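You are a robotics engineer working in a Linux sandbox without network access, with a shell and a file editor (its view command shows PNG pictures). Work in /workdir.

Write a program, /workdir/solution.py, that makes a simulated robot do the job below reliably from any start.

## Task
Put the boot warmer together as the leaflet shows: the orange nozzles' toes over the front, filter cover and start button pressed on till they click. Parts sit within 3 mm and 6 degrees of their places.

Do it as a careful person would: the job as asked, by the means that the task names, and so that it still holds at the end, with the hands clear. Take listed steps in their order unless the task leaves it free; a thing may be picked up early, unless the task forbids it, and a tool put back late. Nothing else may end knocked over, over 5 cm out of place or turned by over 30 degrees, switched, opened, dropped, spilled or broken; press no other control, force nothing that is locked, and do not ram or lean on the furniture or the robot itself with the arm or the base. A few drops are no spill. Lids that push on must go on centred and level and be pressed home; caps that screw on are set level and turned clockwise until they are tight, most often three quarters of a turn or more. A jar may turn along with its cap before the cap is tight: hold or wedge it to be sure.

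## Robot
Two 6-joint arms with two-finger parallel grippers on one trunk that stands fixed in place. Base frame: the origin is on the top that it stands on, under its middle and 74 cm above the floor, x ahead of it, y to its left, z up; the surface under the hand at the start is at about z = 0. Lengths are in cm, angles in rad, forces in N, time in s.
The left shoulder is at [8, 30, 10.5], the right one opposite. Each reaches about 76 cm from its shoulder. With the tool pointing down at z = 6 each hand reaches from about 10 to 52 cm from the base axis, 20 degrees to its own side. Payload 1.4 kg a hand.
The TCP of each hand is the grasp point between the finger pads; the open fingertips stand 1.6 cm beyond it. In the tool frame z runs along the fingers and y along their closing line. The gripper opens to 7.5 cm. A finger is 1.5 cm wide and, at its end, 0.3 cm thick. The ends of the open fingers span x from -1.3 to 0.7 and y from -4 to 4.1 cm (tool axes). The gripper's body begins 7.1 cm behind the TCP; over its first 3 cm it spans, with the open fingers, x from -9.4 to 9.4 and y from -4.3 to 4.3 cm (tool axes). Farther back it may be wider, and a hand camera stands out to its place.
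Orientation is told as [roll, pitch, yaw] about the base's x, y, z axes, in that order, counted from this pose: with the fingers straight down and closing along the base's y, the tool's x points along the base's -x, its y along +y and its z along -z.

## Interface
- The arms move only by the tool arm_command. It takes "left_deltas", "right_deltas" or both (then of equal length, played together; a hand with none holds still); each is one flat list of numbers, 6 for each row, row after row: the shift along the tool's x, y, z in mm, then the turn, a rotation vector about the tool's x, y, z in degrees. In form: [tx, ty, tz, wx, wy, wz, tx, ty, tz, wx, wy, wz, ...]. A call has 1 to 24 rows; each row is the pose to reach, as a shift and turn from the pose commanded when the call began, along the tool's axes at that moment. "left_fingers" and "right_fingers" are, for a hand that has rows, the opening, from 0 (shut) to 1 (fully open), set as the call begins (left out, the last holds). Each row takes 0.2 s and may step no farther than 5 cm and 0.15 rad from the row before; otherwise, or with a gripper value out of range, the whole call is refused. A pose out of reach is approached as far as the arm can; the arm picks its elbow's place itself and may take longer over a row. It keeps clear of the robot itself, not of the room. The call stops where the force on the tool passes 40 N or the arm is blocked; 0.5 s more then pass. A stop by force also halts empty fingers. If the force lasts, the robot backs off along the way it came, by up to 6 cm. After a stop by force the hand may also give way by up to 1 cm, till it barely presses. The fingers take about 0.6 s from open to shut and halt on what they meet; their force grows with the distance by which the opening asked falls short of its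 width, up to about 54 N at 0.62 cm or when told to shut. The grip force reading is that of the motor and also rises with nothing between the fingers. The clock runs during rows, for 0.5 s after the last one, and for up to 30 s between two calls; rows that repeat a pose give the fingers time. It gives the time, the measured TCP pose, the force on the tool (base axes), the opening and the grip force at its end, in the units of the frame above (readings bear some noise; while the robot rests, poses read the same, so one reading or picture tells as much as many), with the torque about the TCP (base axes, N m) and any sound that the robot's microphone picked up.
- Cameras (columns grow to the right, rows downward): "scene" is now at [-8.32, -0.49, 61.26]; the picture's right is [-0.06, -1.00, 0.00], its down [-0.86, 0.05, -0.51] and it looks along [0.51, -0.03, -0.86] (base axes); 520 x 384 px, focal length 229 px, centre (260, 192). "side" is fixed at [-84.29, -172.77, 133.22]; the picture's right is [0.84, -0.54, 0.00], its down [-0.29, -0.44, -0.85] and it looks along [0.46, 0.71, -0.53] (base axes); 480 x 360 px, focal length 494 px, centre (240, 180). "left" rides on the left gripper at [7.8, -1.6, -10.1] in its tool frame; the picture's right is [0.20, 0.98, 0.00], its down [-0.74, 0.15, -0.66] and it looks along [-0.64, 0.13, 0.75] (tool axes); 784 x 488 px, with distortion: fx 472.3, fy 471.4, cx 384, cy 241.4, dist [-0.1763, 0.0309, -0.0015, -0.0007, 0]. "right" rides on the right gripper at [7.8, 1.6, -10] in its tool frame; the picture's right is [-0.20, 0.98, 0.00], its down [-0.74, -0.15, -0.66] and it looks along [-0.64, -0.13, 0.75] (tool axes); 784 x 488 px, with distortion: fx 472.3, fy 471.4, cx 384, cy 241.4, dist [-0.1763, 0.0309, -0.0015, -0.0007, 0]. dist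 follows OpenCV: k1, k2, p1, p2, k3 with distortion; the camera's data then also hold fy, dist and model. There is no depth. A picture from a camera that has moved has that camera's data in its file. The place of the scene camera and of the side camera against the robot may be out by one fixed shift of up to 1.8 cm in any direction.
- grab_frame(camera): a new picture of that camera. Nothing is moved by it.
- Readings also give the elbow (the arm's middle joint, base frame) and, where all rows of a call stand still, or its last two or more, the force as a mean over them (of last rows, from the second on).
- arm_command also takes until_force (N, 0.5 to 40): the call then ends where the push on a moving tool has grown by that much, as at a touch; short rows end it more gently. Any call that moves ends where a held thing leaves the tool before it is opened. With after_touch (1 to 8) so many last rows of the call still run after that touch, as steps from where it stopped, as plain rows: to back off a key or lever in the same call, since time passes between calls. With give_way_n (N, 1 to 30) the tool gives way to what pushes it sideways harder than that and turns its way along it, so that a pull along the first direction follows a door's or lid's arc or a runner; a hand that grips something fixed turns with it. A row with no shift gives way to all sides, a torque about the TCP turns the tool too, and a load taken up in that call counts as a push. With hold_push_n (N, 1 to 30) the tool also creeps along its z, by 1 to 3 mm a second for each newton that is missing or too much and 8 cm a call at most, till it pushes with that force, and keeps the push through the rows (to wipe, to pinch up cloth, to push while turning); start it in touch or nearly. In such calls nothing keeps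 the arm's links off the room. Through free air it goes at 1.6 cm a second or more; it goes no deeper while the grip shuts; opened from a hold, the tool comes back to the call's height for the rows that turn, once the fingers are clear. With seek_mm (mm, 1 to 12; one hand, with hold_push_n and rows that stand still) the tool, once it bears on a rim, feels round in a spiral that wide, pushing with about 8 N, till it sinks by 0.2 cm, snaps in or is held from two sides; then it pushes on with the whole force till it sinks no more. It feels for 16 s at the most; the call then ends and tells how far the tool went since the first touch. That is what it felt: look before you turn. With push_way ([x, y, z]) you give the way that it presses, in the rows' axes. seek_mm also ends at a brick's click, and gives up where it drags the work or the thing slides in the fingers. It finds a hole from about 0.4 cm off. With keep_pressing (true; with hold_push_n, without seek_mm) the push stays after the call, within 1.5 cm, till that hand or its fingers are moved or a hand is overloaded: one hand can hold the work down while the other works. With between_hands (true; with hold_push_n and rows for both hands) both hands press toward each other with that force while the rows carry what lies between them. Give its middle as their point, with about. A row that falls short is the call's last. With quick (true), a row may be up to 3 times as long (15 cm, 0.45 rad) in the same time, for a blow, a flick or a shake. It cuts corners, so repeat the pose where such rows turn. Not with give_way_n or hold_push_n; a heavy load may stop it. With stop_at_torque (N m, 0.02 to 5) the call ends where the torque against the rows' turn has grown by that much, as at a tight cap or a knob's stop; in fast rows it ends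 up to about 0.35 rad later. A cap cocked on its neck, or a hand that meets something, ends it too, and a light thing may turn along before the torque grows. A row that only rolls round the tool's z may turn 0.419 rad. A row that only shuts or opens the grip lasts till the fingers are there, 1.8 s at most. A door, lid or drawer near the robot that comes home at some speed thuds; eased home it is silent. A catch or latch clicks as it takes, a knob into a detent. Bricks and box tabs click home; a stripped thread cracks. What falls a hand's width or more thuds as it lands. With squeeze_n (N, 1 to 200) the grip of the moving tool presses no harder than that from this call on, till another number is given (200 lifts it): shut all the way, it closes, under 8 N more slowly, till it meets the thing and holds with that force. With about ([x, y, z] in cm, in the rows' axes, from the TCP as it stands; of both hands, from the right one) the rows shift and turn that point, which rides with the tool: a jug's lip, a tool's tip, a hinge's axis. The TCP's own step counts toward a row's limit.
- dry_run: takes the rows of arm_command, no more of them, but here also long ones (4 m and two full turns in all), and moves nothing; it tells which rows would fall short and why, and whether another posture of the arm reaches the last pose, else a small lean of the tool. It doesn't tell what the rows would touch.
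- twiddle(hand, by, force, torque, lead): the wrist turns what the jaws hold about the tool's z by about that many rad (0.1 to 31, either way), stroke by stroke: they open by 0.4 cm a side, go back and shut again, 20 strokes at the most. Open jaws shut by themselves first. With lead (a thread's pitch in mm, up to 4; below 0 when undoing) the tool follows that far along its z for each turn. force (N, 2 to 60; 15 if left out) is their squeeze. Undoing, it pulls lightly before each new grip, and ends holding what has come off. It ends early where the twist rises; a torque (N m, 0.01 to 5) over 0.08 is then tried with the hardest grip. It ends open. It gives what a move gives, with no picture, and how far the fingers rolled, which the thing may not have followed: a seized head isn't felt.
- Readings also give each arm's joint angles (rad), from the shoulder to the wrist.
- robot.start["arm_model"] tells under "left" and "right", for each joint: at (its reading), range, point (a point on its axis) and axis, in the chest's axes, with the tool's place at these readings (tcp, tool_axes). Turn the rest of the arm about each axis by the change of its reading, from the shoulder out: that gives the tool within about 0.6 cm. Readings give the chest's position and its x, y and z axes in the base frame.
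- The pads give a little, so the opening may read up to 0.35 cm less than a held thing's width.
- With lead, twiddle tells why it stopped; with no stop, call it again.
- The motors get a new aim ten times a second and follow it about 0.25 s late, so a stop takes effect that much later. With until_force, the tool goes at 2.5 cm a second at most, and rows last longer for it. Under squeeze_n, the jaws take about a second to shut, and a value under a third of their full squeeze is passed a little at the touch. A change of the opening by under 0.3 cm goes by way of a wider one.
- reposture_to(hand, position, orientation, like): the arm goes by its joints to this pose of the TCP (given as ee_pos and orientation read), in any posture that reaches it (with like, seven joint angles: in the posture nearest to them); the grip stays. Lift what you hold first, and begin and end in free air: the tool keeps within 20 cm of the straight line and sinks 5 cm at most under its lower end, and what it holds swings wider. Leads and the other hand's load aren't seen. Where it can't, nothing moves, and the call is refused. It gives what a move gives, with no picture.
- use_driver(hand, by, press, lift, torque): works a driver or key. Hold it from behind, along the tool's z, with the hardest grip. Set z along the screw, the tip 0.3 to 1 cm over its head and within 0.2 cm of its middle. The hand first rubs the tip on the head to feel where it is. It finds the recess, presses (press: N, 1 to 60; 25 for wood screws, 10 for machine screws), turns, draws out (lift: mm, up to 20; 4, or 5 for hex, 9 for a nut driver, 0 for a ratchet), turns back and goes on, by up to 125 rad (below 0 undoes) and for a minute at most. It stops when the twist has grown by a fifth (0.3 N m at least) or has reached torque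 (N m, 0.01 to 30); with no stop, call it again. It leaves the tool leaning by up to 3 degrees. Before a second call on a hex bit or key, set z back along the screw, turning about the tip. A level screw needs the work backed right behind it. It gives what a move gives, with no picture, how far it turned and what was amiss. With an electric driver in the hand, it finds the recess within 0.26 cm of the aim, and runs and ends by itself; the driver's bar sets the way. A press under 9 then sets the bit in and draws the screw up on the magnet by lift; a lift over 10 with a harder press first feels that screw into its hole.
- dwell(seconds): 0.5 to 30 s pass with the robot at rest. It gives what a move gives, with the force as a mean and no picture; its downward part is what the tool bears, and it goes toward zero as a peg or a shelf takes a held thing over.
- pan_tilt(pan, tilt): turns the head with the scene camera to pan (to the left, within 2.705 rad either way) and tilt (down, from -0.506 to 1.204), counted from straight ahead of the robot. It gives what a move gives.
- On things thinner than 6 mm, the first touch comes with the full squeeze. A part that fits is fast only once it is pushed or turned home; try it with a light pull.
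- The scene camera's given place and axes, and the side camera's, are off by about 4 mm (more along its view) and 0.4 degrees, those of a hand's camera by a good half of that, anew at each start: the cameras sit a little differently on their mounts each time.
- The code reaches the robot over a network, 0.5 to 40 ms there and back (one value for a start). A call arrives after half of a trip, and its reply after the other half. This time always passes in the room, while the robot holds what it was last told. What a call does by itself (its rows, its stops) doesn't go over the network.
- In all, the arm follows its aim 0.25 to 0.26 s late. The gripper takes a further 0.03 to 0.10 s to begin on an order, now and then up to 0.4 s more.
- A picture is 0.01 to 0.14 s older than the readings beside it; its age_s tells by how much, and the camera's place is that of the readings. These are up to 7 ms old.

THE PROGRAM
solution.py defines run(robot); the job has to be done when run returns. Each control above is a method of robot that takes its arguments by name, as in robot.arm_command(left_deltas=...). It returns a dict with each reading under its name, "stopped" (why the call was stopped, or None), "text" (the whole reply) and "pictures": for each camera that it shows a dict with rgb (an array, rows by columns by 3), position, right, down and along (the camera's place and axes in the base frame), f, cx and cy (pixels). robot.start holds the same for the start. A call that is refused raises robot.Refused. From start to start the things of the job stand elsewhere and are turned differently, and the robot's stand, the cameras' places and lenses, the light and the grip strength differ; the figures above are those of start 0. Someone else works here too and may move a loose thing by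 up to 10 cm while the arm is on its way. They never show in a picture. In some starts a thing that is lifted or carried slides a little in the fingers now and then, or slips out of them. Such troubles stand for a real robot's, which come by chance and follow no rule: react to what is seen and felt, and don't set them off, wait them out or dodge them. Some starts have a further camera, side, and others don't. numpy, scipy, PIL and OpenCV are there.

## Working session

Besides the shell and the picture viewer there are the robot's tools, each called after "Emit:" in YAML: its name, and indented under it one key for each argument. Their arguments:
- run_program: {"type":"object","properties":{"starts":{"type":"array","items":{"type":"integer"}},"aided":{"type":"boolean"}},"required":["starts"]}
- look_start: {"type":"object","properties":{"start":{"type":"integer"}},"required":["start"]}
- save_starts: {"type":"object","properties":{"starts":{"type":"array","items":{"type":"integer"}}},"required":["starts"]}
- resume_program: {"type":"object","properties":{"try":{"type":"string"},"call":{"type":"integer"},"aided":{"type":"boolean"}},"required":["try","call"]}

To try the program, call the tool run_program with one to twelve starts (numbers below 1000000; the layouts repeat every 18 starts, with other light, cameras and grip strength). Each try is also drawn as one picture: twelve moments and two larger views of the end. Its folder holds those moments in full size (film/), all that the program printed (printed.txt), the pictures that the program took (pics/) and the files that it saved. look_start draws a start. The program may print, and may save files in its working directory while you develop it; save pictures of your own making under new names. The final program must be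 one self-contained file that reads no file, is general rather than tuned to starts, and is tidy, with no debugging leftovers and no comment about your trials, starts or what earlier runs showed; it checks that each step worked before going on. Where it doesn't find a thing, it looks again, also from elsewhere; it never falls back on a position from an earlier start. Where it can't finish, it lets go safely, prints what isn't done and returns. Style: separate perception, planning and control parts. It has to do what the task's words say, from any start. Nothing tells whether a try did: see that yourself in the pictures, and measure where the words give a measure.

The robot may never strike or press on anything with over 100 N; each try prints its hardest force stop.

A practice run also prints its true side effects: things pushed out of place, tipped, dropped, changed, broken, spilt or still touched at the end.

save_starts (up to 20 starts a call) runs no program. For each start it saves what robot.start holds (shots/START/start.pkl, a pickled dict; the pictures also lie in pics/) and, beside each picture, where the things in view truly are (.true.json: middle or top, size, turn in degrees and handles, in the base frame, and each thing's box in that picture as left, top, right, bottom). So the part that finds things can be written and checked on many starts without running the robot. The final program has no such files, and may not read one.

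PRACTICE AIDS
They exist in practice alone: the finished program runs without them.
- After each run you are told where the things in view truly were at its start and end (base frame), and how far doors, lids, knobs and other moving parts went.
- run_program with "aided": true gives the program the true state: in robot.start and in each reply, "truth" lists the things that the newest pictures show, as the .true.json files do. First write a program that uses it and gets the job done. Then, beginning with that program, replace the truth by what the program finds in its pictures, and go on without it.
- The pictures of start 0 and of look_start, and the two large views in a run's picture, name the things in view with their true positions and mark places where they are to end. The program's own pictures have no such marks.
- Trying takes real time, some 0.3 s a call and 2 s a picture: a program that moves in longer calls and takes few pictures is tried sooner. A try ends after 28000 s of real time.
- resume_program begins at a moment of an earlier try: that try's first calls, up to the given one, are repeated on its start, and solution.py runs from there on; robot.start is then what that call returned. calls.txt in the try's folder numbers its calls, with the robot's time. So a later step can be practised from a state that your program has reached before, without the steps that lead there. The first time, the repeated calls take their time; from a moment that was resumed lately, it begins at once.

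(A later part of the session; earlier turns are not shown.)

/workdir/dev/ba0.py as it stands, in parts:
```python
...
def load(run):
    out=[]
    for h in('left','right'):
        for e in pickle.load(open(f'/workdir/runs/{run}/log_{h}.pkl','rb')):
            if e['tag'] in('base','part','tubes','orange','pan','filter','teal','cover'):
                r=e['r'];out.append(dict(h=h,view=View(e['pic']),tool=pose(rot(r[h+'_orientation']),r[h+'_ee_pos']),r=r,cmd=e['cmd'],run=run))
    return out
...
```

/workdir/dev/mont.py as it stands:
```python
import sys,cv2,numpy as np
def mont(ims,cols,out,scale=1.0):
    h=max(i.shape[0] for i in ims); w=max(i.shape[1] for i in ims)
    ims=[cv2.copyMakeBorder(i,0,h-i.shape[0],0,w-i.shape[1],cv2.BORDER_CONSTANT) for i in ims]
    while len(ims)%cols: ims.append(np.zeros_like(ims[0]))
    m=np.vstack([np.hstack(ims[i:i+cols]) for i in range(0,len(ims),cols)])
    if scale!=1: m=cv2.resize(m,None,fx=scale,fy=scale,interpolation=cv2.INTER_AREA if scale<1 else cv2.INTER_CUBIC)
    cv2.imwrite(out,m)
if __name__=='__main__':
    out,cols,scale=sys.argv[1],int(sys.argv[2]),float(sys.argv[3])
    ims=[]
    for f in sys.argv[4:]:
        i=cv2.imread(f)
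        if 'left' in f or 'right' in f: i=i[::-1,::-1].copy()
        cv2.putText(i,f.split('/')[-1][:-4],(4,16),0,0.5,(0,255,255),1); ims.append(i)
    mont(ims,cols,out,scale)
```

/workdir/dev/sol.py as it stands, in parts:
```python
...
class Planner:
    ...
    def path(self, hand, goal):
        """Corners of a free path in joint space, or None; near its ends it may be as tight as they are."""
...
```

```bash
cd /workdir/runs/008_start12; head -75 log.txt | cut -c1-230
```

```text
#1 1 l n2 [18.66 62.76 13.52] lag [ 0.01 -0.03 -0.05] [ 0.2 -0.1 -0. ] F [-3 -4 -3] o7.51 g0   {"left joints allow a turn about the tool's z of": [0.873, -3.316]}
#2 4 l n14 [17.95 60.57 25.16] lag [ 0.12 -0.03 -0.17] [-0.4  0.4 -0.5] F [ 0  0 -1] o7.51 g0   {"left joints allow a turn about the tool's z of": [2.094, -2.094]}
#3 7 l n10 [34.02 43.56 38.63] lag [0.05 0.04 0.15] [ 0.6 -0.1  0.6] F [-1  0 -1] o7.51 g0   {"left joints allow a turn about the tool's z of": [2.094, -2.094]}
#4 8 r n2 [ 39.67 -29.55  13.95] lag [-0.07  0.08  0.08] [ 0.1 -0.5  0.1] F [-6 -1 -3] o7.51 g0   {"right joints allow a turn about the tool's z of": [2.094, -2.094]}
#5 10 r n8 [ 38.78 -29.76  25.4 ] lag [-0.03 -0.12  0.07] [-0.1  0.3 -0.3] F [2 1 2] o7.51 g0   {"right joints allow a turn about the tool's z of": [2.094, -2.094]}
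#6 12 r n9 [ 33.97 -43.48  38.31] lag [ 0.01  0.01 -0.17] [0.1 0.2 0.2] F [0 2 2] o7.51 g0   {"right joints allow a turn about the tool's z of": [2.094, -2.094]}
#7 LOOK 0 scene  | err base[-0.19  0.31 -0.15]t0/0.0
#8 20 l n13 [20.79 21.47 18.71] lag [ 0.21  0.13 -0.02] [-0.2 -0.4 -0.2] F [ 0 -2  4] o7.51 g0   {"left joints allow a turn about the tool's z of": [2.443, -2.269]}
#9 LOOK 1 left base:0.92/0.8 pan:0.98/0.6 grey:0.93/0.8 grey:1.00/0.1 grey:0.97/1.0 cover:0.95/0.7 black:1.00/0.1 teal:0.98/0.8 orang:0.93/0.9 air:0.95/1.0 | err base[-0.1   0.32 -0.15]t0/0.1
#10 22 l n6 [25.76 14.89 13.23] lag [-0.47 -0.07 -0.05] [ 0.4  0.5 -0.1] F [0 1 0] o7.51 g0   {"left joints allow a turn about the tool's z of": [3.142, -1.222]}
#11 LOOK 2 left fing:0.67/0.6 fing:0.59/0.6 base:0.87/0.7 pan:0.92/0.4 grey:0.97/0.7 grey:0.96/0.3 teal:0.98/0.3 black:0.82/0.8 teal:1.00/0.5 grey:1.00/0.1 butto:0.99/0.5 | err base[ 0.04  0.17 -0.15]t0/0.1
#12 25 l n10 [30.42 21.76 14.74] lag [0.17 0.12 0.02] [ 0.  -0.9  0.5] F [-1 -1 -1] o7.51 g0   {"left joints allow a turn about the tool's z of": [1.396, -2.793]}
#13 LOOK 3 left fing:0.68/0.6 fing:0.55/0.6 base:0.91/0.7 pan:0.99/0.2 grey:0.94/0.9 grey:1.00/0.4 black:0.90/0.9 air:0.95/0.9 | err base[ 0.01  0.19 -0.15]t0/0.1
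#14 30 l n17 [32.31 43.61 40.92] lag [ 0.2   0.02 -0.22] [-0.2  0.8 -0.4] F [2 3 5] o7.51 g0   {"left joints allow a turn about the tool's z of": [2.094, -2.094]}
#15 34 r n18 [24.57  3.1  16.08] lag [0.19 0.19 0.12] [ 0.2 -0.7  0.3] F [-1 -1  0] o7.51 g0   {"right joints allow a turn about the tool's z of": [2.094, -2.094]}
#16 LOOK 4 right fing:0.69/0.6 fing:0.61/0.6 base:0.86/0.8 pan:0.93/0.4 grey:0.95/0.9 teal:1.00/0.1 grey:0.98/0.3 orang:0.94/1.0 black:0.93/0.8 grey:0.84/0.9 grey:0.78/0.7 cedar:0.99/0.2 | err base[-0.11  0.22 -0.15]t0/0.1
#17 36 r n4 [31.18  8.63 13.4 ] lag [-0.07 -0.14 -0.11] [ 0.1 -0.  -0.1] F [-2 -3 -3] o7.51 g0   {"right joints allow a turn about the tool's z of": [2.269, -1.745]}
#18 LOOK 5 right fing:0.60/0.6 fing:0.71/0.6 base:0.93/0.6 pan:0.94/0.3 grey:0.97/0.9 orang:0.90/0.7 grey:0.97/1.0 grey:0.67/0.2 teal:1.00/0.4 cedar:0.98/0.3 butto:1.00/1.0 | err base[-0.14  0.16 -0.16]t0/0.1
#19 38 r n8 [25.35 12.71 11.46] lag [ 0.   -0.14 -0.39] [-0.8  0.4  0.1] F [ 0 -1 -1] o7.51 g0   {"right joints allow a turn about the tool's z of": [1.396, -2.793]}
#20 LOOK 6 right fing:0.61/0.6 fing:0.72/0.6 base:0.88/0.7 pan:0.92/0.3 grey:0.98/0.8 teal:0.98/0.1 black:0.90/0.7 teal:0.99/0.8 butto:0.99/0.5 | err base[-0.15  0.15 -0.16]t0/0.1
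#21 44 r n22 [ 33.92 -43.06  38.02] lag [-0.05 -0.27 -0.29] [ 1.   0.  -0.1] F [1 1 0] o7.51 g0   {"right joints allow a turn about the tool's z of": [1.92, -2.094]}
#22 LOOK 7 scene fing:0.61/0.6 fing:0.75/0.6 base:0.93/1.0 pan:0.94/1.0 grey:0.93/1.0 cover:0.94/1.0 black:0.90/1.0 grey:0.92/0.9 orang:0.94/1.0 orang:0.86/1.0 grey:0.94/1.0 teal:0.99/1.0 grey:0.87/1.0 black:0.89/0.9 teal:0.99/1.0
TRANSFER drip pan left at [37.7 37.1  0. ] -> slot [39.1 16.5  5. ] tilt 10 wide 7.5 cost 1.7 real 38s
#23 48 l n13 [36.48 37.25  8.6 ] lag [0.12 0.12 0.23] [ 0.3 -0.6  0.4] F [-7 -1 -2] o7.51 g0 {'fingers': 1.0}  {"left joints allow a turn about the tool's z of": [1.92, -2.269]}
#24 LOOK 8 left pan:0.97/0.6 base:0.86/0.1 teal:0.95/0.9 grey:0.82/0.5 black:0.87/0.2 butto:0.88/1.0 | err base[-0.15  0.11 -0.16]t0/0.1
#25 49 l n5 [37.08 37.05  4.5 ] lag [0.18 0.07 0.35] [-0.1 -0.5  0.4] F [0 1 0] o7.51 g0   {"left joints allow a turn about the tool's z of": [1.92, -2.269]}
#26 LOOK 9 left pan:0.98/0.7 base:0.77/0.1 teal:0.93/0.6 grey:0.69/0.3 butto:0.94/0.5 | err base[-0.19  0.05 -0.16]t0/0.1
#27 51 l n4 [37.47 37.02  1.9 ] lag [0.21 0.08 0.31] [-0.4 -0.6  0. ] F [0 0 1] o7.51 g0   {"left joints allow a turn about the tool's z of": [1.92, -2.269]}
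#28 53 l n3 [37.49 37.06  1.77] lag [0.22 0.12 0.17] [ 0.  -0.6  0.1] F [2 1 0] o5.55 g33 {'n': 35, 'fingers': 0.0}  {"left joints allow a turn about the tool's z of": [1.92, -2.269]}
#29 54 l n4 [37.32 36.93  4.71] lag [ 0.03 -0.01 -0.38] [-0.1  0.   0. ] F [-1  1 -2] o5.55 g33   {"left joints allow a turn about the tool's z of": [1.92, -2.269]}
#30 58 l n17 [39.12 16.63 11.69] lag [0.1  0.08 0.22] [-0.2 -0.   0.4] F [-2  1 -2] o5.55 g33   {"left joints allow a turn about the tool's z of": [0.873, -3.316]}
#31 LOOK 10 left pan:0.96/0.5 base:0.98/0.1 grey:0.94/0.3 black:0.91/0.3 grey:0.88/0.1 black:0.96/0.3 air:0.90/0.2 | err base[-0.2   0.09 -0.16]t0/0.1 pan[-0.24  0.08 -0.02]t1/0.7
#32 60 l n3 [38.87 16.64  9.47] lag [0.02 0.08 0.19] [-0.1  0.5  0.6] F [-6  2 -3] o5.55 g33   {"left joints allow a turn about the tool's z of": [0.873, -3.316]}
#33 61 l n2 [38.93 16.53  9.48] lag [-0.06  0.06  0.15] [0.3 0.6 0.5] F [1 0 0] o5.55 g33   {"left joints allow a turn about the tool's z of": [0.873, -3.316]}
#34 62 l n2 [39.13 16.64  9.52] lag [0.07 0.15 0.13] [0.5 0.3 0.3] F [ 2 -2 -2] o5.55 g33   {"left joints allow a turn about the tool's z of": [0.873, -3.316]}
#35 62 l n2 [39.11 16.52  9.52] lag [0.18 0.12 0.1 ] [ 0.5 -0.  -0. ] F [ 3  0 -1] o5.55 g33   {"left joints allow a turn about the tool's z of": [0.873, -3.316]}
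#36 63 l n2 [39.01 16.57  9.56] lag [0.18 0.13 0.13] [ 0.4 -0.1 -0.3] F [ 1 -1  0] o5.55 g33   {"left joints allow a turn about the tool's z of": [0.873, -3.316]}
#37 LOOK 11 left pan:0.94/0.5 base:0.87/0.1 grey:0.89/0.3 black:0.91/0.3 black:1.00/0.2 | err base[-0.2   0.08 -0.16]t0/0.1 pan[-0.2   0.12 -0.02]t0/0.1
#38 65 l n2 [38.83 16.56  9.46] lag [0.09 0.08 0.15] [ 0.3 -0.1 -0.4] F [ 1 -1  0] o5.55 g33   {"left joints allow a turn about the tool's z of": [0.873, -3.316]}
#39 66 l n2 [38.9  16.51  9.58] lag [-0.03  0.04  0.3 ] [ 0.4 -0.2 -0.2] F [-1  1 -2] o5.55 g33   {"left joints allow a turn about the tool's z of": [0.873, -3.316]}
#40 66 l n2 [39.02 16.6   9.55] lag [-0.02  0.07  0.42] [ 0.2 -0.1  0.1] F [-3  0 -2] o5.55 g33   {"left joints allow a turn about the tool's z of": [0.873, -3.316]}
#41 67 l n2 [39.11 16.54  9.5 ] lag [0.09 0.05 0.48] [-0.  -0.4  0.2] F [ 2 -1  0] o5.55 g33   {"left joints allow a turn about the tool's z of": [0.873, -3.316]}
#42 68 l n2 [39.05 16.51  9.4 ] lag [0.14 0.   0.45] [-0.1 -0.5  0.1] F [ 0  1 -1] o5.55 g33   {"left joints allow a turn about the tool's z of": [0.873, -3.316]}
#43 69 l n2 [39.04 16.55  9.41] lag [ 0.19 -0.    0.43] [-0.  -0.6  0.2] F [-1  1 -1] o5.55 g33   {"left joints allow a turn about the tool's z of": [0.873, -3.316]}
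#44 70 l n3 [38.89 16.64  8.76] lag [0.06 0.08 0.49] [ 0.1 -0.4  0.2] F [-1 -1  0] o5.55 g33   {"left joints allow a turn about the tool's z of": [0.873, -3.316]}
  offset [-0.09 -0.12  2.03 -0.25  0.1   0.09]
#45 72 l n3 [39.01 16.53  8.08] lag [0.06 0.05 0.59] [ 0.1 -0.2  0.2] F [0 1 0] o5.55 g33   {"left joints allow a turn about the tool's z of": [0.873, -3.316]}
  offset [ 0.02  0.01  1.35 -0.12  0.05  0.  ]
#46 73 l n4 [39.06 16.53  7.26] lag [0.11 0.02 0.61] [0.2 0.  0.3] F [2 0 2] o5.55 g33   {"left joints allow a turn about the tool's z of": [0.873, -3.316]}
  offset [ 0.02  0.05  0.53 -0.23  0.09  0.11]
#47 74 l n3 [38.9  16.61  6.79] lag [-0.    0.07  0.86] [ 0.1 -0.1  0.3] F [3 0 4] o5.55 g33   {"left joints allow a turn about the tool's z of": [0.873, -3.316]}
  offset [-0.05 -0.1   0.06  0.08 -0.16 -0.02]
#48 75 l n3 [38.91 16.58  6.66] lag [0.01 0.04 0.72] [ 0.1 -0.3  0.4] F [ 2 -1  2] o6.96 g0 {'fingers': 0.92}  {"left joints allow a turn about the tool's z of": [0.873, -3.316]}
#49 77 l n7 [39.03 17.59 12.26] lag [ 0.22 -0.09 -0.06] [ 0.3 -0.   0.1] F [ 0  0 -1] o6.96 g0   {"left joints allow a turn about the tool's z of": [0.873, -3.316]}
#50 LOOK 12 left base:0.89/0.4 pan:0.93/0.5 grey:0.97/0.3 black:0.94/0.4 grey:0.99/0.4 teal:0.98/0.3 orang:0.94/0.4 cover:0.89/0.1 black:0.98/0.4 | err base[-0.18  0.09 -0.16]t0/0.1
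#51 82 l n21 [31.38 44.09 41.32] lag [-0.48  0.09  0.32] [-0.  -0.1 -0.1] F [ 0 -1  0] o6.96 g0   {"left joints allow a turn about the tool's z of": [2.094, -2.094]}
#52 LOOK 13 scene base:0.91/0.9 pan:0.89/0.9 grey:0.92/1.0 cover:0.94/1.0 black:0.90/1.0 grey:0.92/0.9 orang:0.95/1.0 orang:0.87/1.0 grey:0.94/1.0 teal:0.99/1.0 grey:0.86/1.0 black:0.89/0.9 teal:0.99/1.0 air:0.97/1.0 cedar:0.98/1.
TRANSFER air filter left at [25.2 -3.5  0. ] -> slot [30.1 25.6  5.4] tilt 20 wide 5.3 cost 0.0 real 73s
#53 88 l n19 [24.53 -0.91  9.58] lag [0.52 0.29 0.05] [-0.2 -0.7 -0. ] F [ 1 -3  1] o5.37 g0 {'fingers': 0.71}  {"left joints allow a turn about the tool's z of": [2.094, -2.094]}
#54 LOOK 14 left base:0.92/0.2 pan:0.76/0.2 black:0.90/0.2 grey:0.97/0.5 teal:0.97/0.5 cover:0.95/0.6 orang:0.96/0.5 air:0.74/1.0 | err base[-0.05 -0.09 -0.16]t0/0.1
#55 90 l n5 [24.65 -2.96  6.  ] lag [ 0.52 -0.01  0.33] [-0.5 -0.4 -0.1] F [-3  5 -1] o5.37 g0   {"left joints allow a turn about the tool's z of": [2.269, -1.92]}
#56 LOOK 15 left base:0.88/0.1 pan:0.87/0.1 black:0.99/0.1 grey:0.99/0.4 teal:0.99/0.2 cover:0.91/0.5 orang:0.94/0.5 air:0.74/1.0 | err base[ 0.01 -0.06 -0.16]t0/0.1
#57 92 l n4 [25.07 -3.34  3.44] lag [ 0.44 -0.    0.37] [-0.3 -0.4 -0.1] F [1 1 1] o5.37 g0   {"left joints allow a turn about the tool's z of": [2.269, -1.92]}
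#58 93 l n2 [25.14 -3.25  3.26] lag [0.33 0.05 0.24] [-0.1 -0.2 -0. ] F [0 0 1] o5.37 g0   {"left joints allow a turn about the tool's z of": [2.269, -1.92]}
#59 94 l n2 [25.26 -3.28  3.22] lag [0.35 0.07 0.06] [-0.1 -0.1  0.2] F [ 1 -1  0] o5.37 g0   {"left joints allow a turn about the tool's z of": [2.269, -1.92]}
#60 95 l n2 [25.25 -3.28  3.24] lag [ 0.36  0.08 -0.09] [-0.2  0.   0.3] F [ 0 -1  0] o5.37 g0   {"left joints allow a turn about the tool's z of": [2.269, -1.92]}
#61 96 l n2 [25.2  -3.25  3.29] lag [ 0.32  0.13 -0.2 ] [0. 0. 0.] F [-1  0 -2] o5.37 g0   {"left joints allow a turn about the tool's z of": [2.269, -1.92]}
#62 97 l n2 [25.27 -3.29  3.42] lag [ 0.35  0.14 -0.18] [ 0.1 -0.1 -0.2] F [ 0  0 -1] o5.37 g0   {"left joints allow a turn about the tool's z of": [2.269, -1.92]}
#63 98 l n3 [25.3  -3.35  3.56] lag [ 0.39  0.08 -0.04] [ 0.  -0.1 -0. ] F [0 0 0] o3.07 g31 {'n': 35, 'fingers': 0.0}  {"left joints allow a turn about the tool's z of": [2.269, -1.92]}
#64 100 l n4 [25.24 -3.26  6.82] lag [ 0.33  0.18 -0.28] [ 0.2 -0.1 -0. ] F [ 0  0 -2] o3.07 g32   {"left joints allow a turn about the tool's z of": [2.269, -1.92]}
#65 104 l n17 [30.41 25.52 13.12] lag [ 0.37 -0.02  0.27] [ 0.  -0.4  0.3] F [ 2 -1  0] o3.07 g32   {"left joints allow a turn about the tool's z of": [2.094, -2.269]}
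#66 LOOK 16 left base:0.91/0.4 pan:0.86/0.7 air:0.84/0.6 grey:0.94/0.2 grey:0.96/1.0 grey:0.94/0.2 black:0.93/0.7 grey:0.97/1.0 | err base[ 0.   -0.05 -0.16]t0/0.1 air[-0.03 -0.   -0.08]t1/1.6
#67 106 l n3 [29.63 25.63 10.85] lag [0.08 0.02 0.27] [ 0.2 -0.2  0.2] F [ 1 -1  1] o3.07 g32   {"left joints allow a turn about the tool's z of": [2.094, -2.269]}
#68 106 l n2 [29.74 25.57 10.68] lag [-0.16  0.02  0.11] [0.  0.5 0.1] F [-3  0 -1] o3.07 g31   {"left joints allow a turn about the tool's z of": [2.094, -2.269]}
#69 107 l n2 [29.9  25.55 10.77] lag [-0.22 -0.01  0.03] [-0.1  0.6  0.2] F [-2 -1  0] o3.07 g32   {"left joints allow a turn about the tool's z of": [2.094, -2.269]}
```

View /workdir/runs/008_start12/film.png

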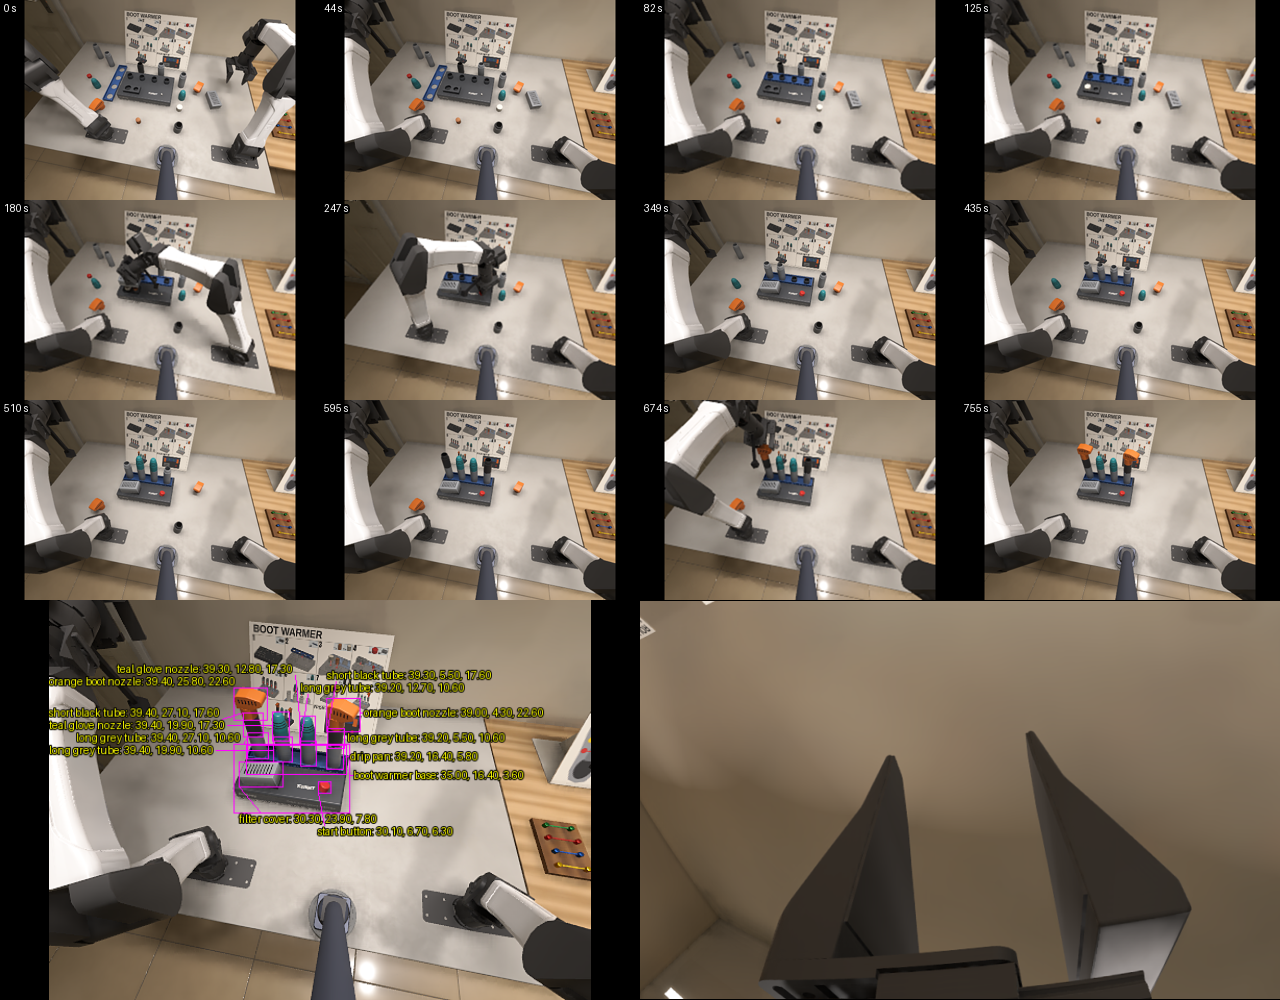

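```bash
cd /workdir/runs/008_start12; sed -i -E 's/ *\{"(left|right) joints allow[^]]*\]\}//; s/"(left|right) joints allow[^]]*\],? ?//' log.txt; grep TRANSFER log.txt; awk '/TRANSFER filter cover/,/TRANSFER grey/' log.txt | grep -A14 -B1 'offset' | grep -v LOOK| cut -c1-170; grep -c . calls.txt; grep -i -o '.\{30\}click.\{30\}' calls.txt | head; ls -t | head; ls -l --time-style=full-iso ov | sed -n '2p;$p'
```

```text
TRANSFER drip pan left at [37.7 37.1  0. ] -> slot [39.1 16.5  5. ] tilt 10 wide 7.5 cost 1.7 real 38s
TRANSFER air filter left at [25.2 -3.5  0. ] -> slot [30.1 25.6  5.4] tilt 20 wide 5.3 cost 0.0 real 73s
TRANSFER cedar cartridge left at [14.6 16.3  0. ] -> slot [30.3 21.1  5.4] tilt 20 wide 4.6 cost 0.1 real 108s
TRANSFER filter cover right at [ 33.8 -21.6  -0. ] -> slot [30.3 23.5  5. ] tilt 50 wide 7.5 cost 0.4 real 139s
TRANSFER start button left at [39.3 55.4  0. ] -> slot [30.   6.9  5. ] tilt 10 wide 4.9 cost 0.0 real 197s
TRANSFER grey tube left at [47.9 10.4 -0. ] -> slot [39.2 20.   5.3] tilt 20 wide 6.2 cost 0.0 real 256s
TRANSFER grey tube left at [51.9 45.3 -0. ] -> slot [39.3 27.2  5.3] tilt 30 wide 6.2 cost 0.1 real 299s
TRANSFER grey tube left at [42.2 -3.1  0. ] -> slot [39.2 12.8  5.3] tilt 30 wide 6.2 cost 0.1 real 343s
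TRANSFER grey tube left at [58.  56.2 -0. ] -> slot [39.1  5.6  5.3] tilt 50 wide 6.2 cost 0.6 real 389s
TRANSFER teal nozzle left at [32.7 47.  -0. ] -> slot [39.3 20.1 14. ] tilt 30 wide 6.2 cost 0.1 real 433s
TRANSFER teal nozzle right at [33.2 -4.1 -0. ] -> slot [39.1 12.9 14. ] tilt 50 wide 6.2 cost 0.4 real 474s
TRANSFER black tube left at [13.9 -3.6 -0. ] -> slot [39.3 27.4 14. ] tilt 30 wide 6.2 cost 0.1 real 516s
TRANSFER black tube left at [49.2 23.9  0. ] -> slot [39.3  5.7 14. ] tilt 30 wide 6.2 cost 1.4 real 563s
TRANSFER orange nozzle right at [ 40.6 -13.   -0. ] -> table [ 35.1 -17.4   0. ] tilt 15 wide 5.7 cost 4.0 real 619s
TRANSFER orange nozzle left at [ 35.2 -17.4   0. ] -> slot [39.3 27.4 19.5] tilt 40 wide 7.5 cost 0.8 real 665s
TRANSFER orange nozzle left at [19.6 39.1 -0. ] -> table [25.9 49.1  0. ] tilt 15 wide 5.7 cost 4.4 real 713s
TRANSFER orange nozzle left at [25.8 49.1 -0. ] -> slot [39.4  5.9 19.5] tilt 40 wide 7.5 cost 1.0 real 756s
#143 195 r n4 [30.3  23.5  10.76] lag [-0.07 -0.07  0.31] [-0.3 -0.4  0.1] F [1 1 1] o5.25 g31
  offset [ 0.11  0.    3.31 -0.18 -0.47  0.13]
#144 197 r n6 [30.3  23.49  9.45] lag [-0.08  0.01  0.63] [ 0.1 -0.5  0.3] F [0 0 1] o5.25 g31
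  offset [ 0.09  0.    2.01 -0.11 -0.36  0.16]
#145 198 r n5 [30.51 23.89  9.39] lag [0.11 0.45 1.87] [ 2.1 -1.4  0.1] F [0 1 3] o5.25 g31
  offset [ 0.56 -0.24  1.95 -0.87 -2.   -0.09]
#146 200 r n7 [30.48 23.95  9.21] lag [0.31 1.02 3.85] [ 4.6 -2.3  0.4] F [ 0 -1  5] o5.22 g31
  offset [ 0.64 -0.2   1.76 -0.87 -2.47  0.24]
#147 201 r n2 [30.48 24.03  9.03] lag [0.31 1.1  4.08] [ 4.7 -2.3  0.4] F [ 0 -1  5] o5.25 g31
#148 202 r n2 [30.54 24.1   8.87] lag [0.36 1.17 4.32] [ 5.  -2.4  0.4] F [ 0 -1  6] o5.25 g32
#149 203 r n2 [30.55 24.2   8.63] lag [0.37 1.27 4.49] [ 5.2 -2.4  0.4] F [ 0 -1  6] o5.25 g31
#150 204 r n2 [30.48 24.36  8.58] lag [0.29 1.43 4.84] [ 5.7 -2.6  0.6] F [-2 -4  6] o5.25 g32
#151 205 r n2 [30.52 24.49  8.56] lag [0.33 1.56 5.23] [ 6.3 -2.7  0.7] F [ 0 -2  7] o5.25 g31
#152 206 r n2 [30.56 24.61  8.52] lag [0.36 1.68 5.6 ] [ 6.9 -2.8  0.7] F [-2 -2  9] o5.25 g31
#153 207 r n2 [30.59 24.66  8.49] lag [0.39 1.72 5.97] [ 7.3 -2.8  1. ] F [ 0 -4 10] o5.25 g31
#154 208 r n3 [30.26 24.04  8.46] lag [0.07 1.12 3.1 ] [ 4.6 -1.8  1. ] F [-2 -2 -1] o5.25 g31
#155 209 r n3 [30.06 23.21  6.7 ] lag [-0.13  0.34  1.29] [ 1.4 -0.5  0.7] F [ 0 -1  0] o6.62 g0 {'fingers': 0.88}
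#156 211 r n7 [30.26 18.03  9.58] lag [0.1  0.35 0.22] [ 0.2 -0.4 -0.1] F [-1 -2 -1] o6.62 g0
#158 217 r n24 [ 43.   -33.85  35.28] lag [0.1  0.09 0.27] [-0.2 -0.3  0.7] F [4 0 5] o6.62 g0
#159 219 r n5 [ 33.94 -43.09  38.89] lag [0.03 0.11 0.5 ] [-0.4 -0.3  0.5] F [0 0 1] o6.62 g0
--
#180 245 l n2 [29.82  7.09  7.73] lag [ 0.15 -0.03  0.29] [ 0.5  0.2 -0. ] F [ 0 -1  1] o2.7 g33
  offset [ 0.03  0.01  1.28  0.01  0.01 -0.15]
#181 246 l n3 [29.8   7.12  7.62] lag [ 0.16 -0.01  0.85] [ 0.  -0.4 -0.2] F [ 2 -2  4] o2.7 g32
  offset [ 0.01  0.01  1.18  0.04 -0.67 -0.17]
#182 247 l n4 [29.79  7.1   7.58] lag [ 0.18 -0.01  1.76] [-0.5 -1.1 -0.1] F [ 2 -2 10] o2.7 g33
  offset [ 0.02  0.    1.14  0.14 -0.9   0.06]
#183 249 l n5 [29.87  6.98  7.43] lag [ 0.29 -0.15  2.9 ] [-1.6 -2.1  0. ] F [ 3 -2 16] o2.7 g32
  offset [ 0.18 -0.03  0.99 -0.07 -1.48  0.12]
#184 250 l n2 [29.9   6.93  7.3 ] lag [ 0.32 -0.2   3.16] [-1.8 -2.4  0. ] F [ 0  0 14] o2.7 g31
#185 251 l n2 [30.02  6.79  6.95] lag [ 0.44 -0.34  3.19] [-2.2 -2.8  0. ] F [ 0  1 14] o2.7 g32
#186 252 l n2 [30.06  6.77  6.87] lag [ 0.48 -0.36  3.51] [-2.2 -2.6  0.1] F [-1  0 18] o2.7 g32
#187 252 l n2 [30.04  6.78  6.85] lag [ 0.47 -0.35  3.89] [-2.2 -2.8  0.1] F [ 0  0 21] o2.7 g32
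#188 253 l n2 [30.02  6.79  6.84] lag [ 0.45 -0.34  4.26] [-2.6 -3.2  0.2] F [-3  1 23] o2.7 g32
#189 254 l n2 [30.    6.83  6.84] lag [ 0.43 -0.3   4.65] [-2.7 -3.3  0.1] F [-2  2 24] o2.7 g32
#190 255 l n2 [30.    6.86  6.79] lag [ 0.43 -0.27  5.  ] [-2.8 -3.4  0.1] F [-3  2 26] o2.7 g32
#191 256 l n3 [30.02  6.85  6.91] lag [ 0.45 -0.28  2.35] [-2.2 -2.6  0.1] F [-7  6  9] o2.7 g32
#192 258 l n3 [30.01  6.87  6.57] lag [ 0.43 -0.26  2.04] [-1.5 -1.8  0.1] F [ 0  0 11] o4.07 g0 {'fingers': 0.54}
#193 260 l n7 [28.78  8.08 10.65] lag [ 0.05  0.11 -0.17] [0.4 0.3 0.1] F [-1  1 -1] o4.11 g0
#195 264 l n17 [31.92 43.96 41.12] lag [ 0.02 -0.02  0.07] [0.1 0.1 0.3] F [ 0 -4 -4] o4.11 g0
TRANSFER grey tube left at [47.9 10.4 -0. ] -> slot [39.2 20.   5.3] tilt 20 wide 6.2 cost 0.0 real 256s
579
log.txt
film
moves.pkl
looks.pkl
ov
pics
printed.txt
solution.py
calls.txt
film.png
-rw-r--r-- 1 agent agent 104780 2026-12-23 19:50:18.469593698 +0000 000.jpg
-rw-r--r-- 1 agent agent  92529 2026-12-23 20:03:15.898367145 +0000 108.jpg
```

```bash
cd /workdir/runs/008_start12; cat > /workdir/dev/rd.py <<'E'
import pickle
def rd(f):
    out=[]
    with open(f,'rb') as h:
        while True:
            try: out.append(pickle.load(h))
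            except EOFError: return out
E
python3 - <<'E'
import sys; sys.path.insert(0,'/workdir/dev')
from rd import rd
L=rd('looks.pkl')
for t in L[-6]['truth']: print({k:v for k,v in t.items() if k!='box'})
M=rd('moves.pkl')
print([m['r']['text'] for m in M if m['call']==185][0])
print(set(k for m in M for k in m['r']))
E
grep LOOK log.txt | sed -n '29,38p' | cut -c1-250; ls pics | sed -n '60,64p'; python3 /workdir/dev/mont.py /workdir/v/a.png 2 0.55 ov/028.jpg ov/029.jpg ov/030.jpg ov/036.jpg
```

```text
{'name': 'boot warmer base', 'centre': [35.0, 16.4, 3.6], 'size': [30.0, 18.0, 7.2], 'yaw': -91.0, 'tilt': 0, 'foot_top_z': [0.0, 7.2]}
{'name': 'drip pan', 'centre': [39.2, 16.4, 5.8], 'size': [28.0, 5.6, 1.6], 'yaw': -91.0, 'tilt': 0, 'foot_top_z': [5.0, 6.6]}
{'name': 'long grey tube', 'centre': [39.2, 5.5, 10.6], 'size': [4.0, 4.0, 10.3], 'yaw': -150.0, 'tilt': 0, 'foot_top_z': [5.4, 15.7]}
{'name': 'long grey tube', 'centre': [39.4, 27.1, 10.6], 'size': [4.0, 4.0, 10.3], 'yaw': 28.0, 'tilt': 0, 'foot_top_z': [5.4, 15.7]}
{'name': 'long grey tube', 'centre': [39.4, 19.9, 10.6], 'size': [4.0, 4.0, 10.3], 'yaw': 89.0, 'tilt': 0, 'foot_top_z': [5.4, 15.7]}
{'name': 'long grey tube', 'centre': [39.2, 12.7, 10.6], 'size': [4.0, 4.0, 10.3], 'yaw': 43.0, 'tilt': 0, 'foot_top_z': [5.4, 15.7]}
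{'name': 'short black tube', 'centre': [39.3, 5.5, 17.6], 'size': [4.0, 4.0, 7.3], 'yaw': 161.0, 'tilt': 0, 'foot_top_z': [13.9, 21.2]}
{'name': 'orange boot nozzle', 'centre': [26.4, 47.8, 3.2], 'size': [4.0, 6.6, 6.4], 'yaw': 30.0, 'tilt': 0, 'foot_top_z': [0.0, 6.4]}
{'name': 'teal glove nozzle', 'centre': [39.4, 19.9, 17.3], 'size': [4.0, 4.0, 6.8], 'yaw': -176.0, 'tilt': 0, 'foot_top_z': [13.9, 20.7]}
{'name': 'short black tube', 'centre': [39.4, 27.1, 17.6], 'size': [4.0, 4.0, 7.3], 'yaw': 147.0, 'tilt': 0, 'foot_top_z': [13.9, 21.2]}
{'name': 'orange boot nozzle', 'centre': [39.4, 25.8, 22.6], 'size': [4.0, 6.6, 6.4], 'yaw': -2.0, 'tilt': 0, 'foot_top_z': [19.4, 25.8]}
{'name': 'teal glove nozzle', 'centre': [39.3, 12.8, 17.3], 'size': [4.0, 4.0, 6.8], 'yaw': -117.0, 'tilt': 0, 'foot_top_z': [13.9, 20.7]}
{'name': 'air filter', 'centre': [30.3, 25.5, 6.6], 'size': [3.2, 3.2, 3.2], 'yaw': 156.0, 'tilt': 0, 'foot_top_z': [5.0, 8.2]}
{'name': 'cedar cartridge', 'centre': [30.2, 21.2, 6.6], 'size': [2.4, 2.4, 3.2], 'yaw': -114.0, 'tilt': 0, 'foot_top_z': [5.0, 8.2]}
{'name': 'filter cover', 'centre': [30.3, 23.9, 7.8], 'size': [9.9, 5.3, 3.8], 'yaw': 89.0, 'tilt': 11, 'foot_top_z': [5.0, 10.6]}
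{'name': 'start button', 'centre': [30.1, 6.7, 6.3], 'size': [2.8, 2.8, 1.7], 'yaw': -154.0, 'tilt': 24, 'foot_top_z': [4.8, 7.8]}
time: 250.7
left_ee_pos: [30.3, 7.8, 6.89]
left_orientation: [-0.035, -0.128, -0.731]
left_wrist_force: [-0.4, 0.6, 13.9]
left_torque: [-0.03, -0.18, -0.05]
left_opening: 2.7
left_grip_force: 31.9
left_joint angles: [0.723, 0.286, 0.0, 1.707, 1.023, 1.534, -0.009]
left_elbow: [13.09, 23.72, 35.8]
right_ee_pos: [33.93, -43.42, 39.72]
right_orientation: [-0.032, -1.447, -0.412]
right_wrist_force: [-0.3, -0.1, -0.2]
right_torque: [-0.01, 0.02, 0.04]
right_opening: 6.62
right_grip_force: 0.1
right_joint angles: [-0.449, -0.597, 0.0, 1.785, 0.506, 1.566, -0.005]
right_elbow: [-5.6, -24.41, 32.3]
left joints allow a turn about the tool's z of: [2.094, -2.094]
chest position: [0.01, 0.01, 10.51]
chest axes: [[1.0, 0.0, 0.0001], [0.0, 1.0, 0.0], [-0.0001, 0.0, 1.0]]
head pan, tilt: [0.171, 1.014]
{'left_torque', 'left_opening', 'right_elbow', 'right_mean force', 'left_orientation', 'left_elbow', 'left_ee_pos', 'right_opening', 'right_grip_force', 'right_wrist_force', "right joints allow a turn about the tool's z of", 'left_wrist_force', 'left_grip_force', 'stopped', 'text', 'right_torque', 'head pan, tilt', "left joints allow a turn about the tool's z of", 'left_mean force', 'chest position', 'left_joint angles', 'truth', 'time', 'chest axes', 'right_orientation', 'right_joint angles', 'right_ee_pos'}
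#128 LOOK 28 right base:0.85/0.2 pan:0.88/0.3 cover:0.69/1.0 cedar:0.92/0.2 air:0.82/0.6 orang:0.87/0.8 grey:0.82/0.9 teal:0.73/0.2 grey:0.78/0.5 butto:0.45/0.4 | err base[ 0.02 -0.01 -0.16]t0/0.1 cover[-0.13  0.09 -0.3 ]t2/3.0
#136 LOOK 29 right base:0.74/0.3 pan:0.63/0.3 cover:0.79/1.0 cedar:0.78/0.6 orang:0.82/0.8 grey:0.77/0.7 grey:0.85/0.5 butto:0.43/0.2 | err base[ 0.02 -0.01 -0.16]t0/0.1 cover[-0.08 -0.   -0.35]t4/0.5
#157 LOOK 30 right base:0.90/0.2 pan:0.85/0.4 cover:0.82/1.0 black:0.90/0.4 orang:0.88/1.0 grey:0.85/0.6 | err base[ 0.02 -0.02 -0.16]t0/0.1
#160 LOOK 31 scene base:0.88/0.7 pan:0.90/0.8 cover:0.90/1.0 grey:0.94/1.0 black:0.90/1.0 grey:0.92/0.9 orang:0.95/1.0 orang:0.87/1.0 grey:0.94/1.0 teal:0.99/1.0 grey:0.87/1.0 black:0.90/0.9 teal:0.99/1.0 butto:1.00/1.0 | err base[ 0.03 -0.01 -0.16]t
#162 LOOK 32 left grey:0.97/0.5 butto:0.94/1.0 | err base[ 0.01 -0.   -0.16]t0/0.1
#164 LOOK 33 left grey:0.99/0.2 butto:0.92/1.0 | err base[-0.04 -0.   -0.17]t0/0.1
#169 LOOK 34 left base:0.83/0.2 pan:0.83/0.4 grey:0.98/0.3 grey:0.96/0.7 teal:0.97/0.6 butto:0.94/0.4 | err base[-0.05  0.01 -0.17]t0/0.1 butto[-0.24  0.21  0.21]t0/0.5
#175 LOOK 35 left base:0.84/0.2 pan:0.87/0.3 grey:0.94/0.2 grey:0.95/0.6 teal:0.95/0.3 butto:1.00/0.4 | err base[-0.05  0.02 -0.17]t0/0.1 butto[-0.21  0.13  0.13]t1/0.2
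#194 LOOK 36 left base:0.84/0.2 pan:0.86/0.4 cover:0.75/0.0 grey:0.99/0.4 grey:0.96/0.3 teal:1.00/0.1 butto:0.68/1.0 | err base[-0.04  0.03 -0.17]t0/0.1
#196 LOOK 37 scene base:0.89/0.7 pan:0.89/0.9 cover:0.91/1.0 grey:0.93/1.0 black:0.90/1.0 grey:0.93/0.9 orang:0.94/1.0 orang:0.86/1.0 grey:0.94/1.0 teal:0.99/1.0 grey:0.88/1.0 black:0.90/0.9 teal:0.99/1.0 butto:0.62/1.0 | err base[-0.03  0.03 -0.17]t
139_scene.png
141_right.json
141_right.png
143_right.json
143_right.png
```

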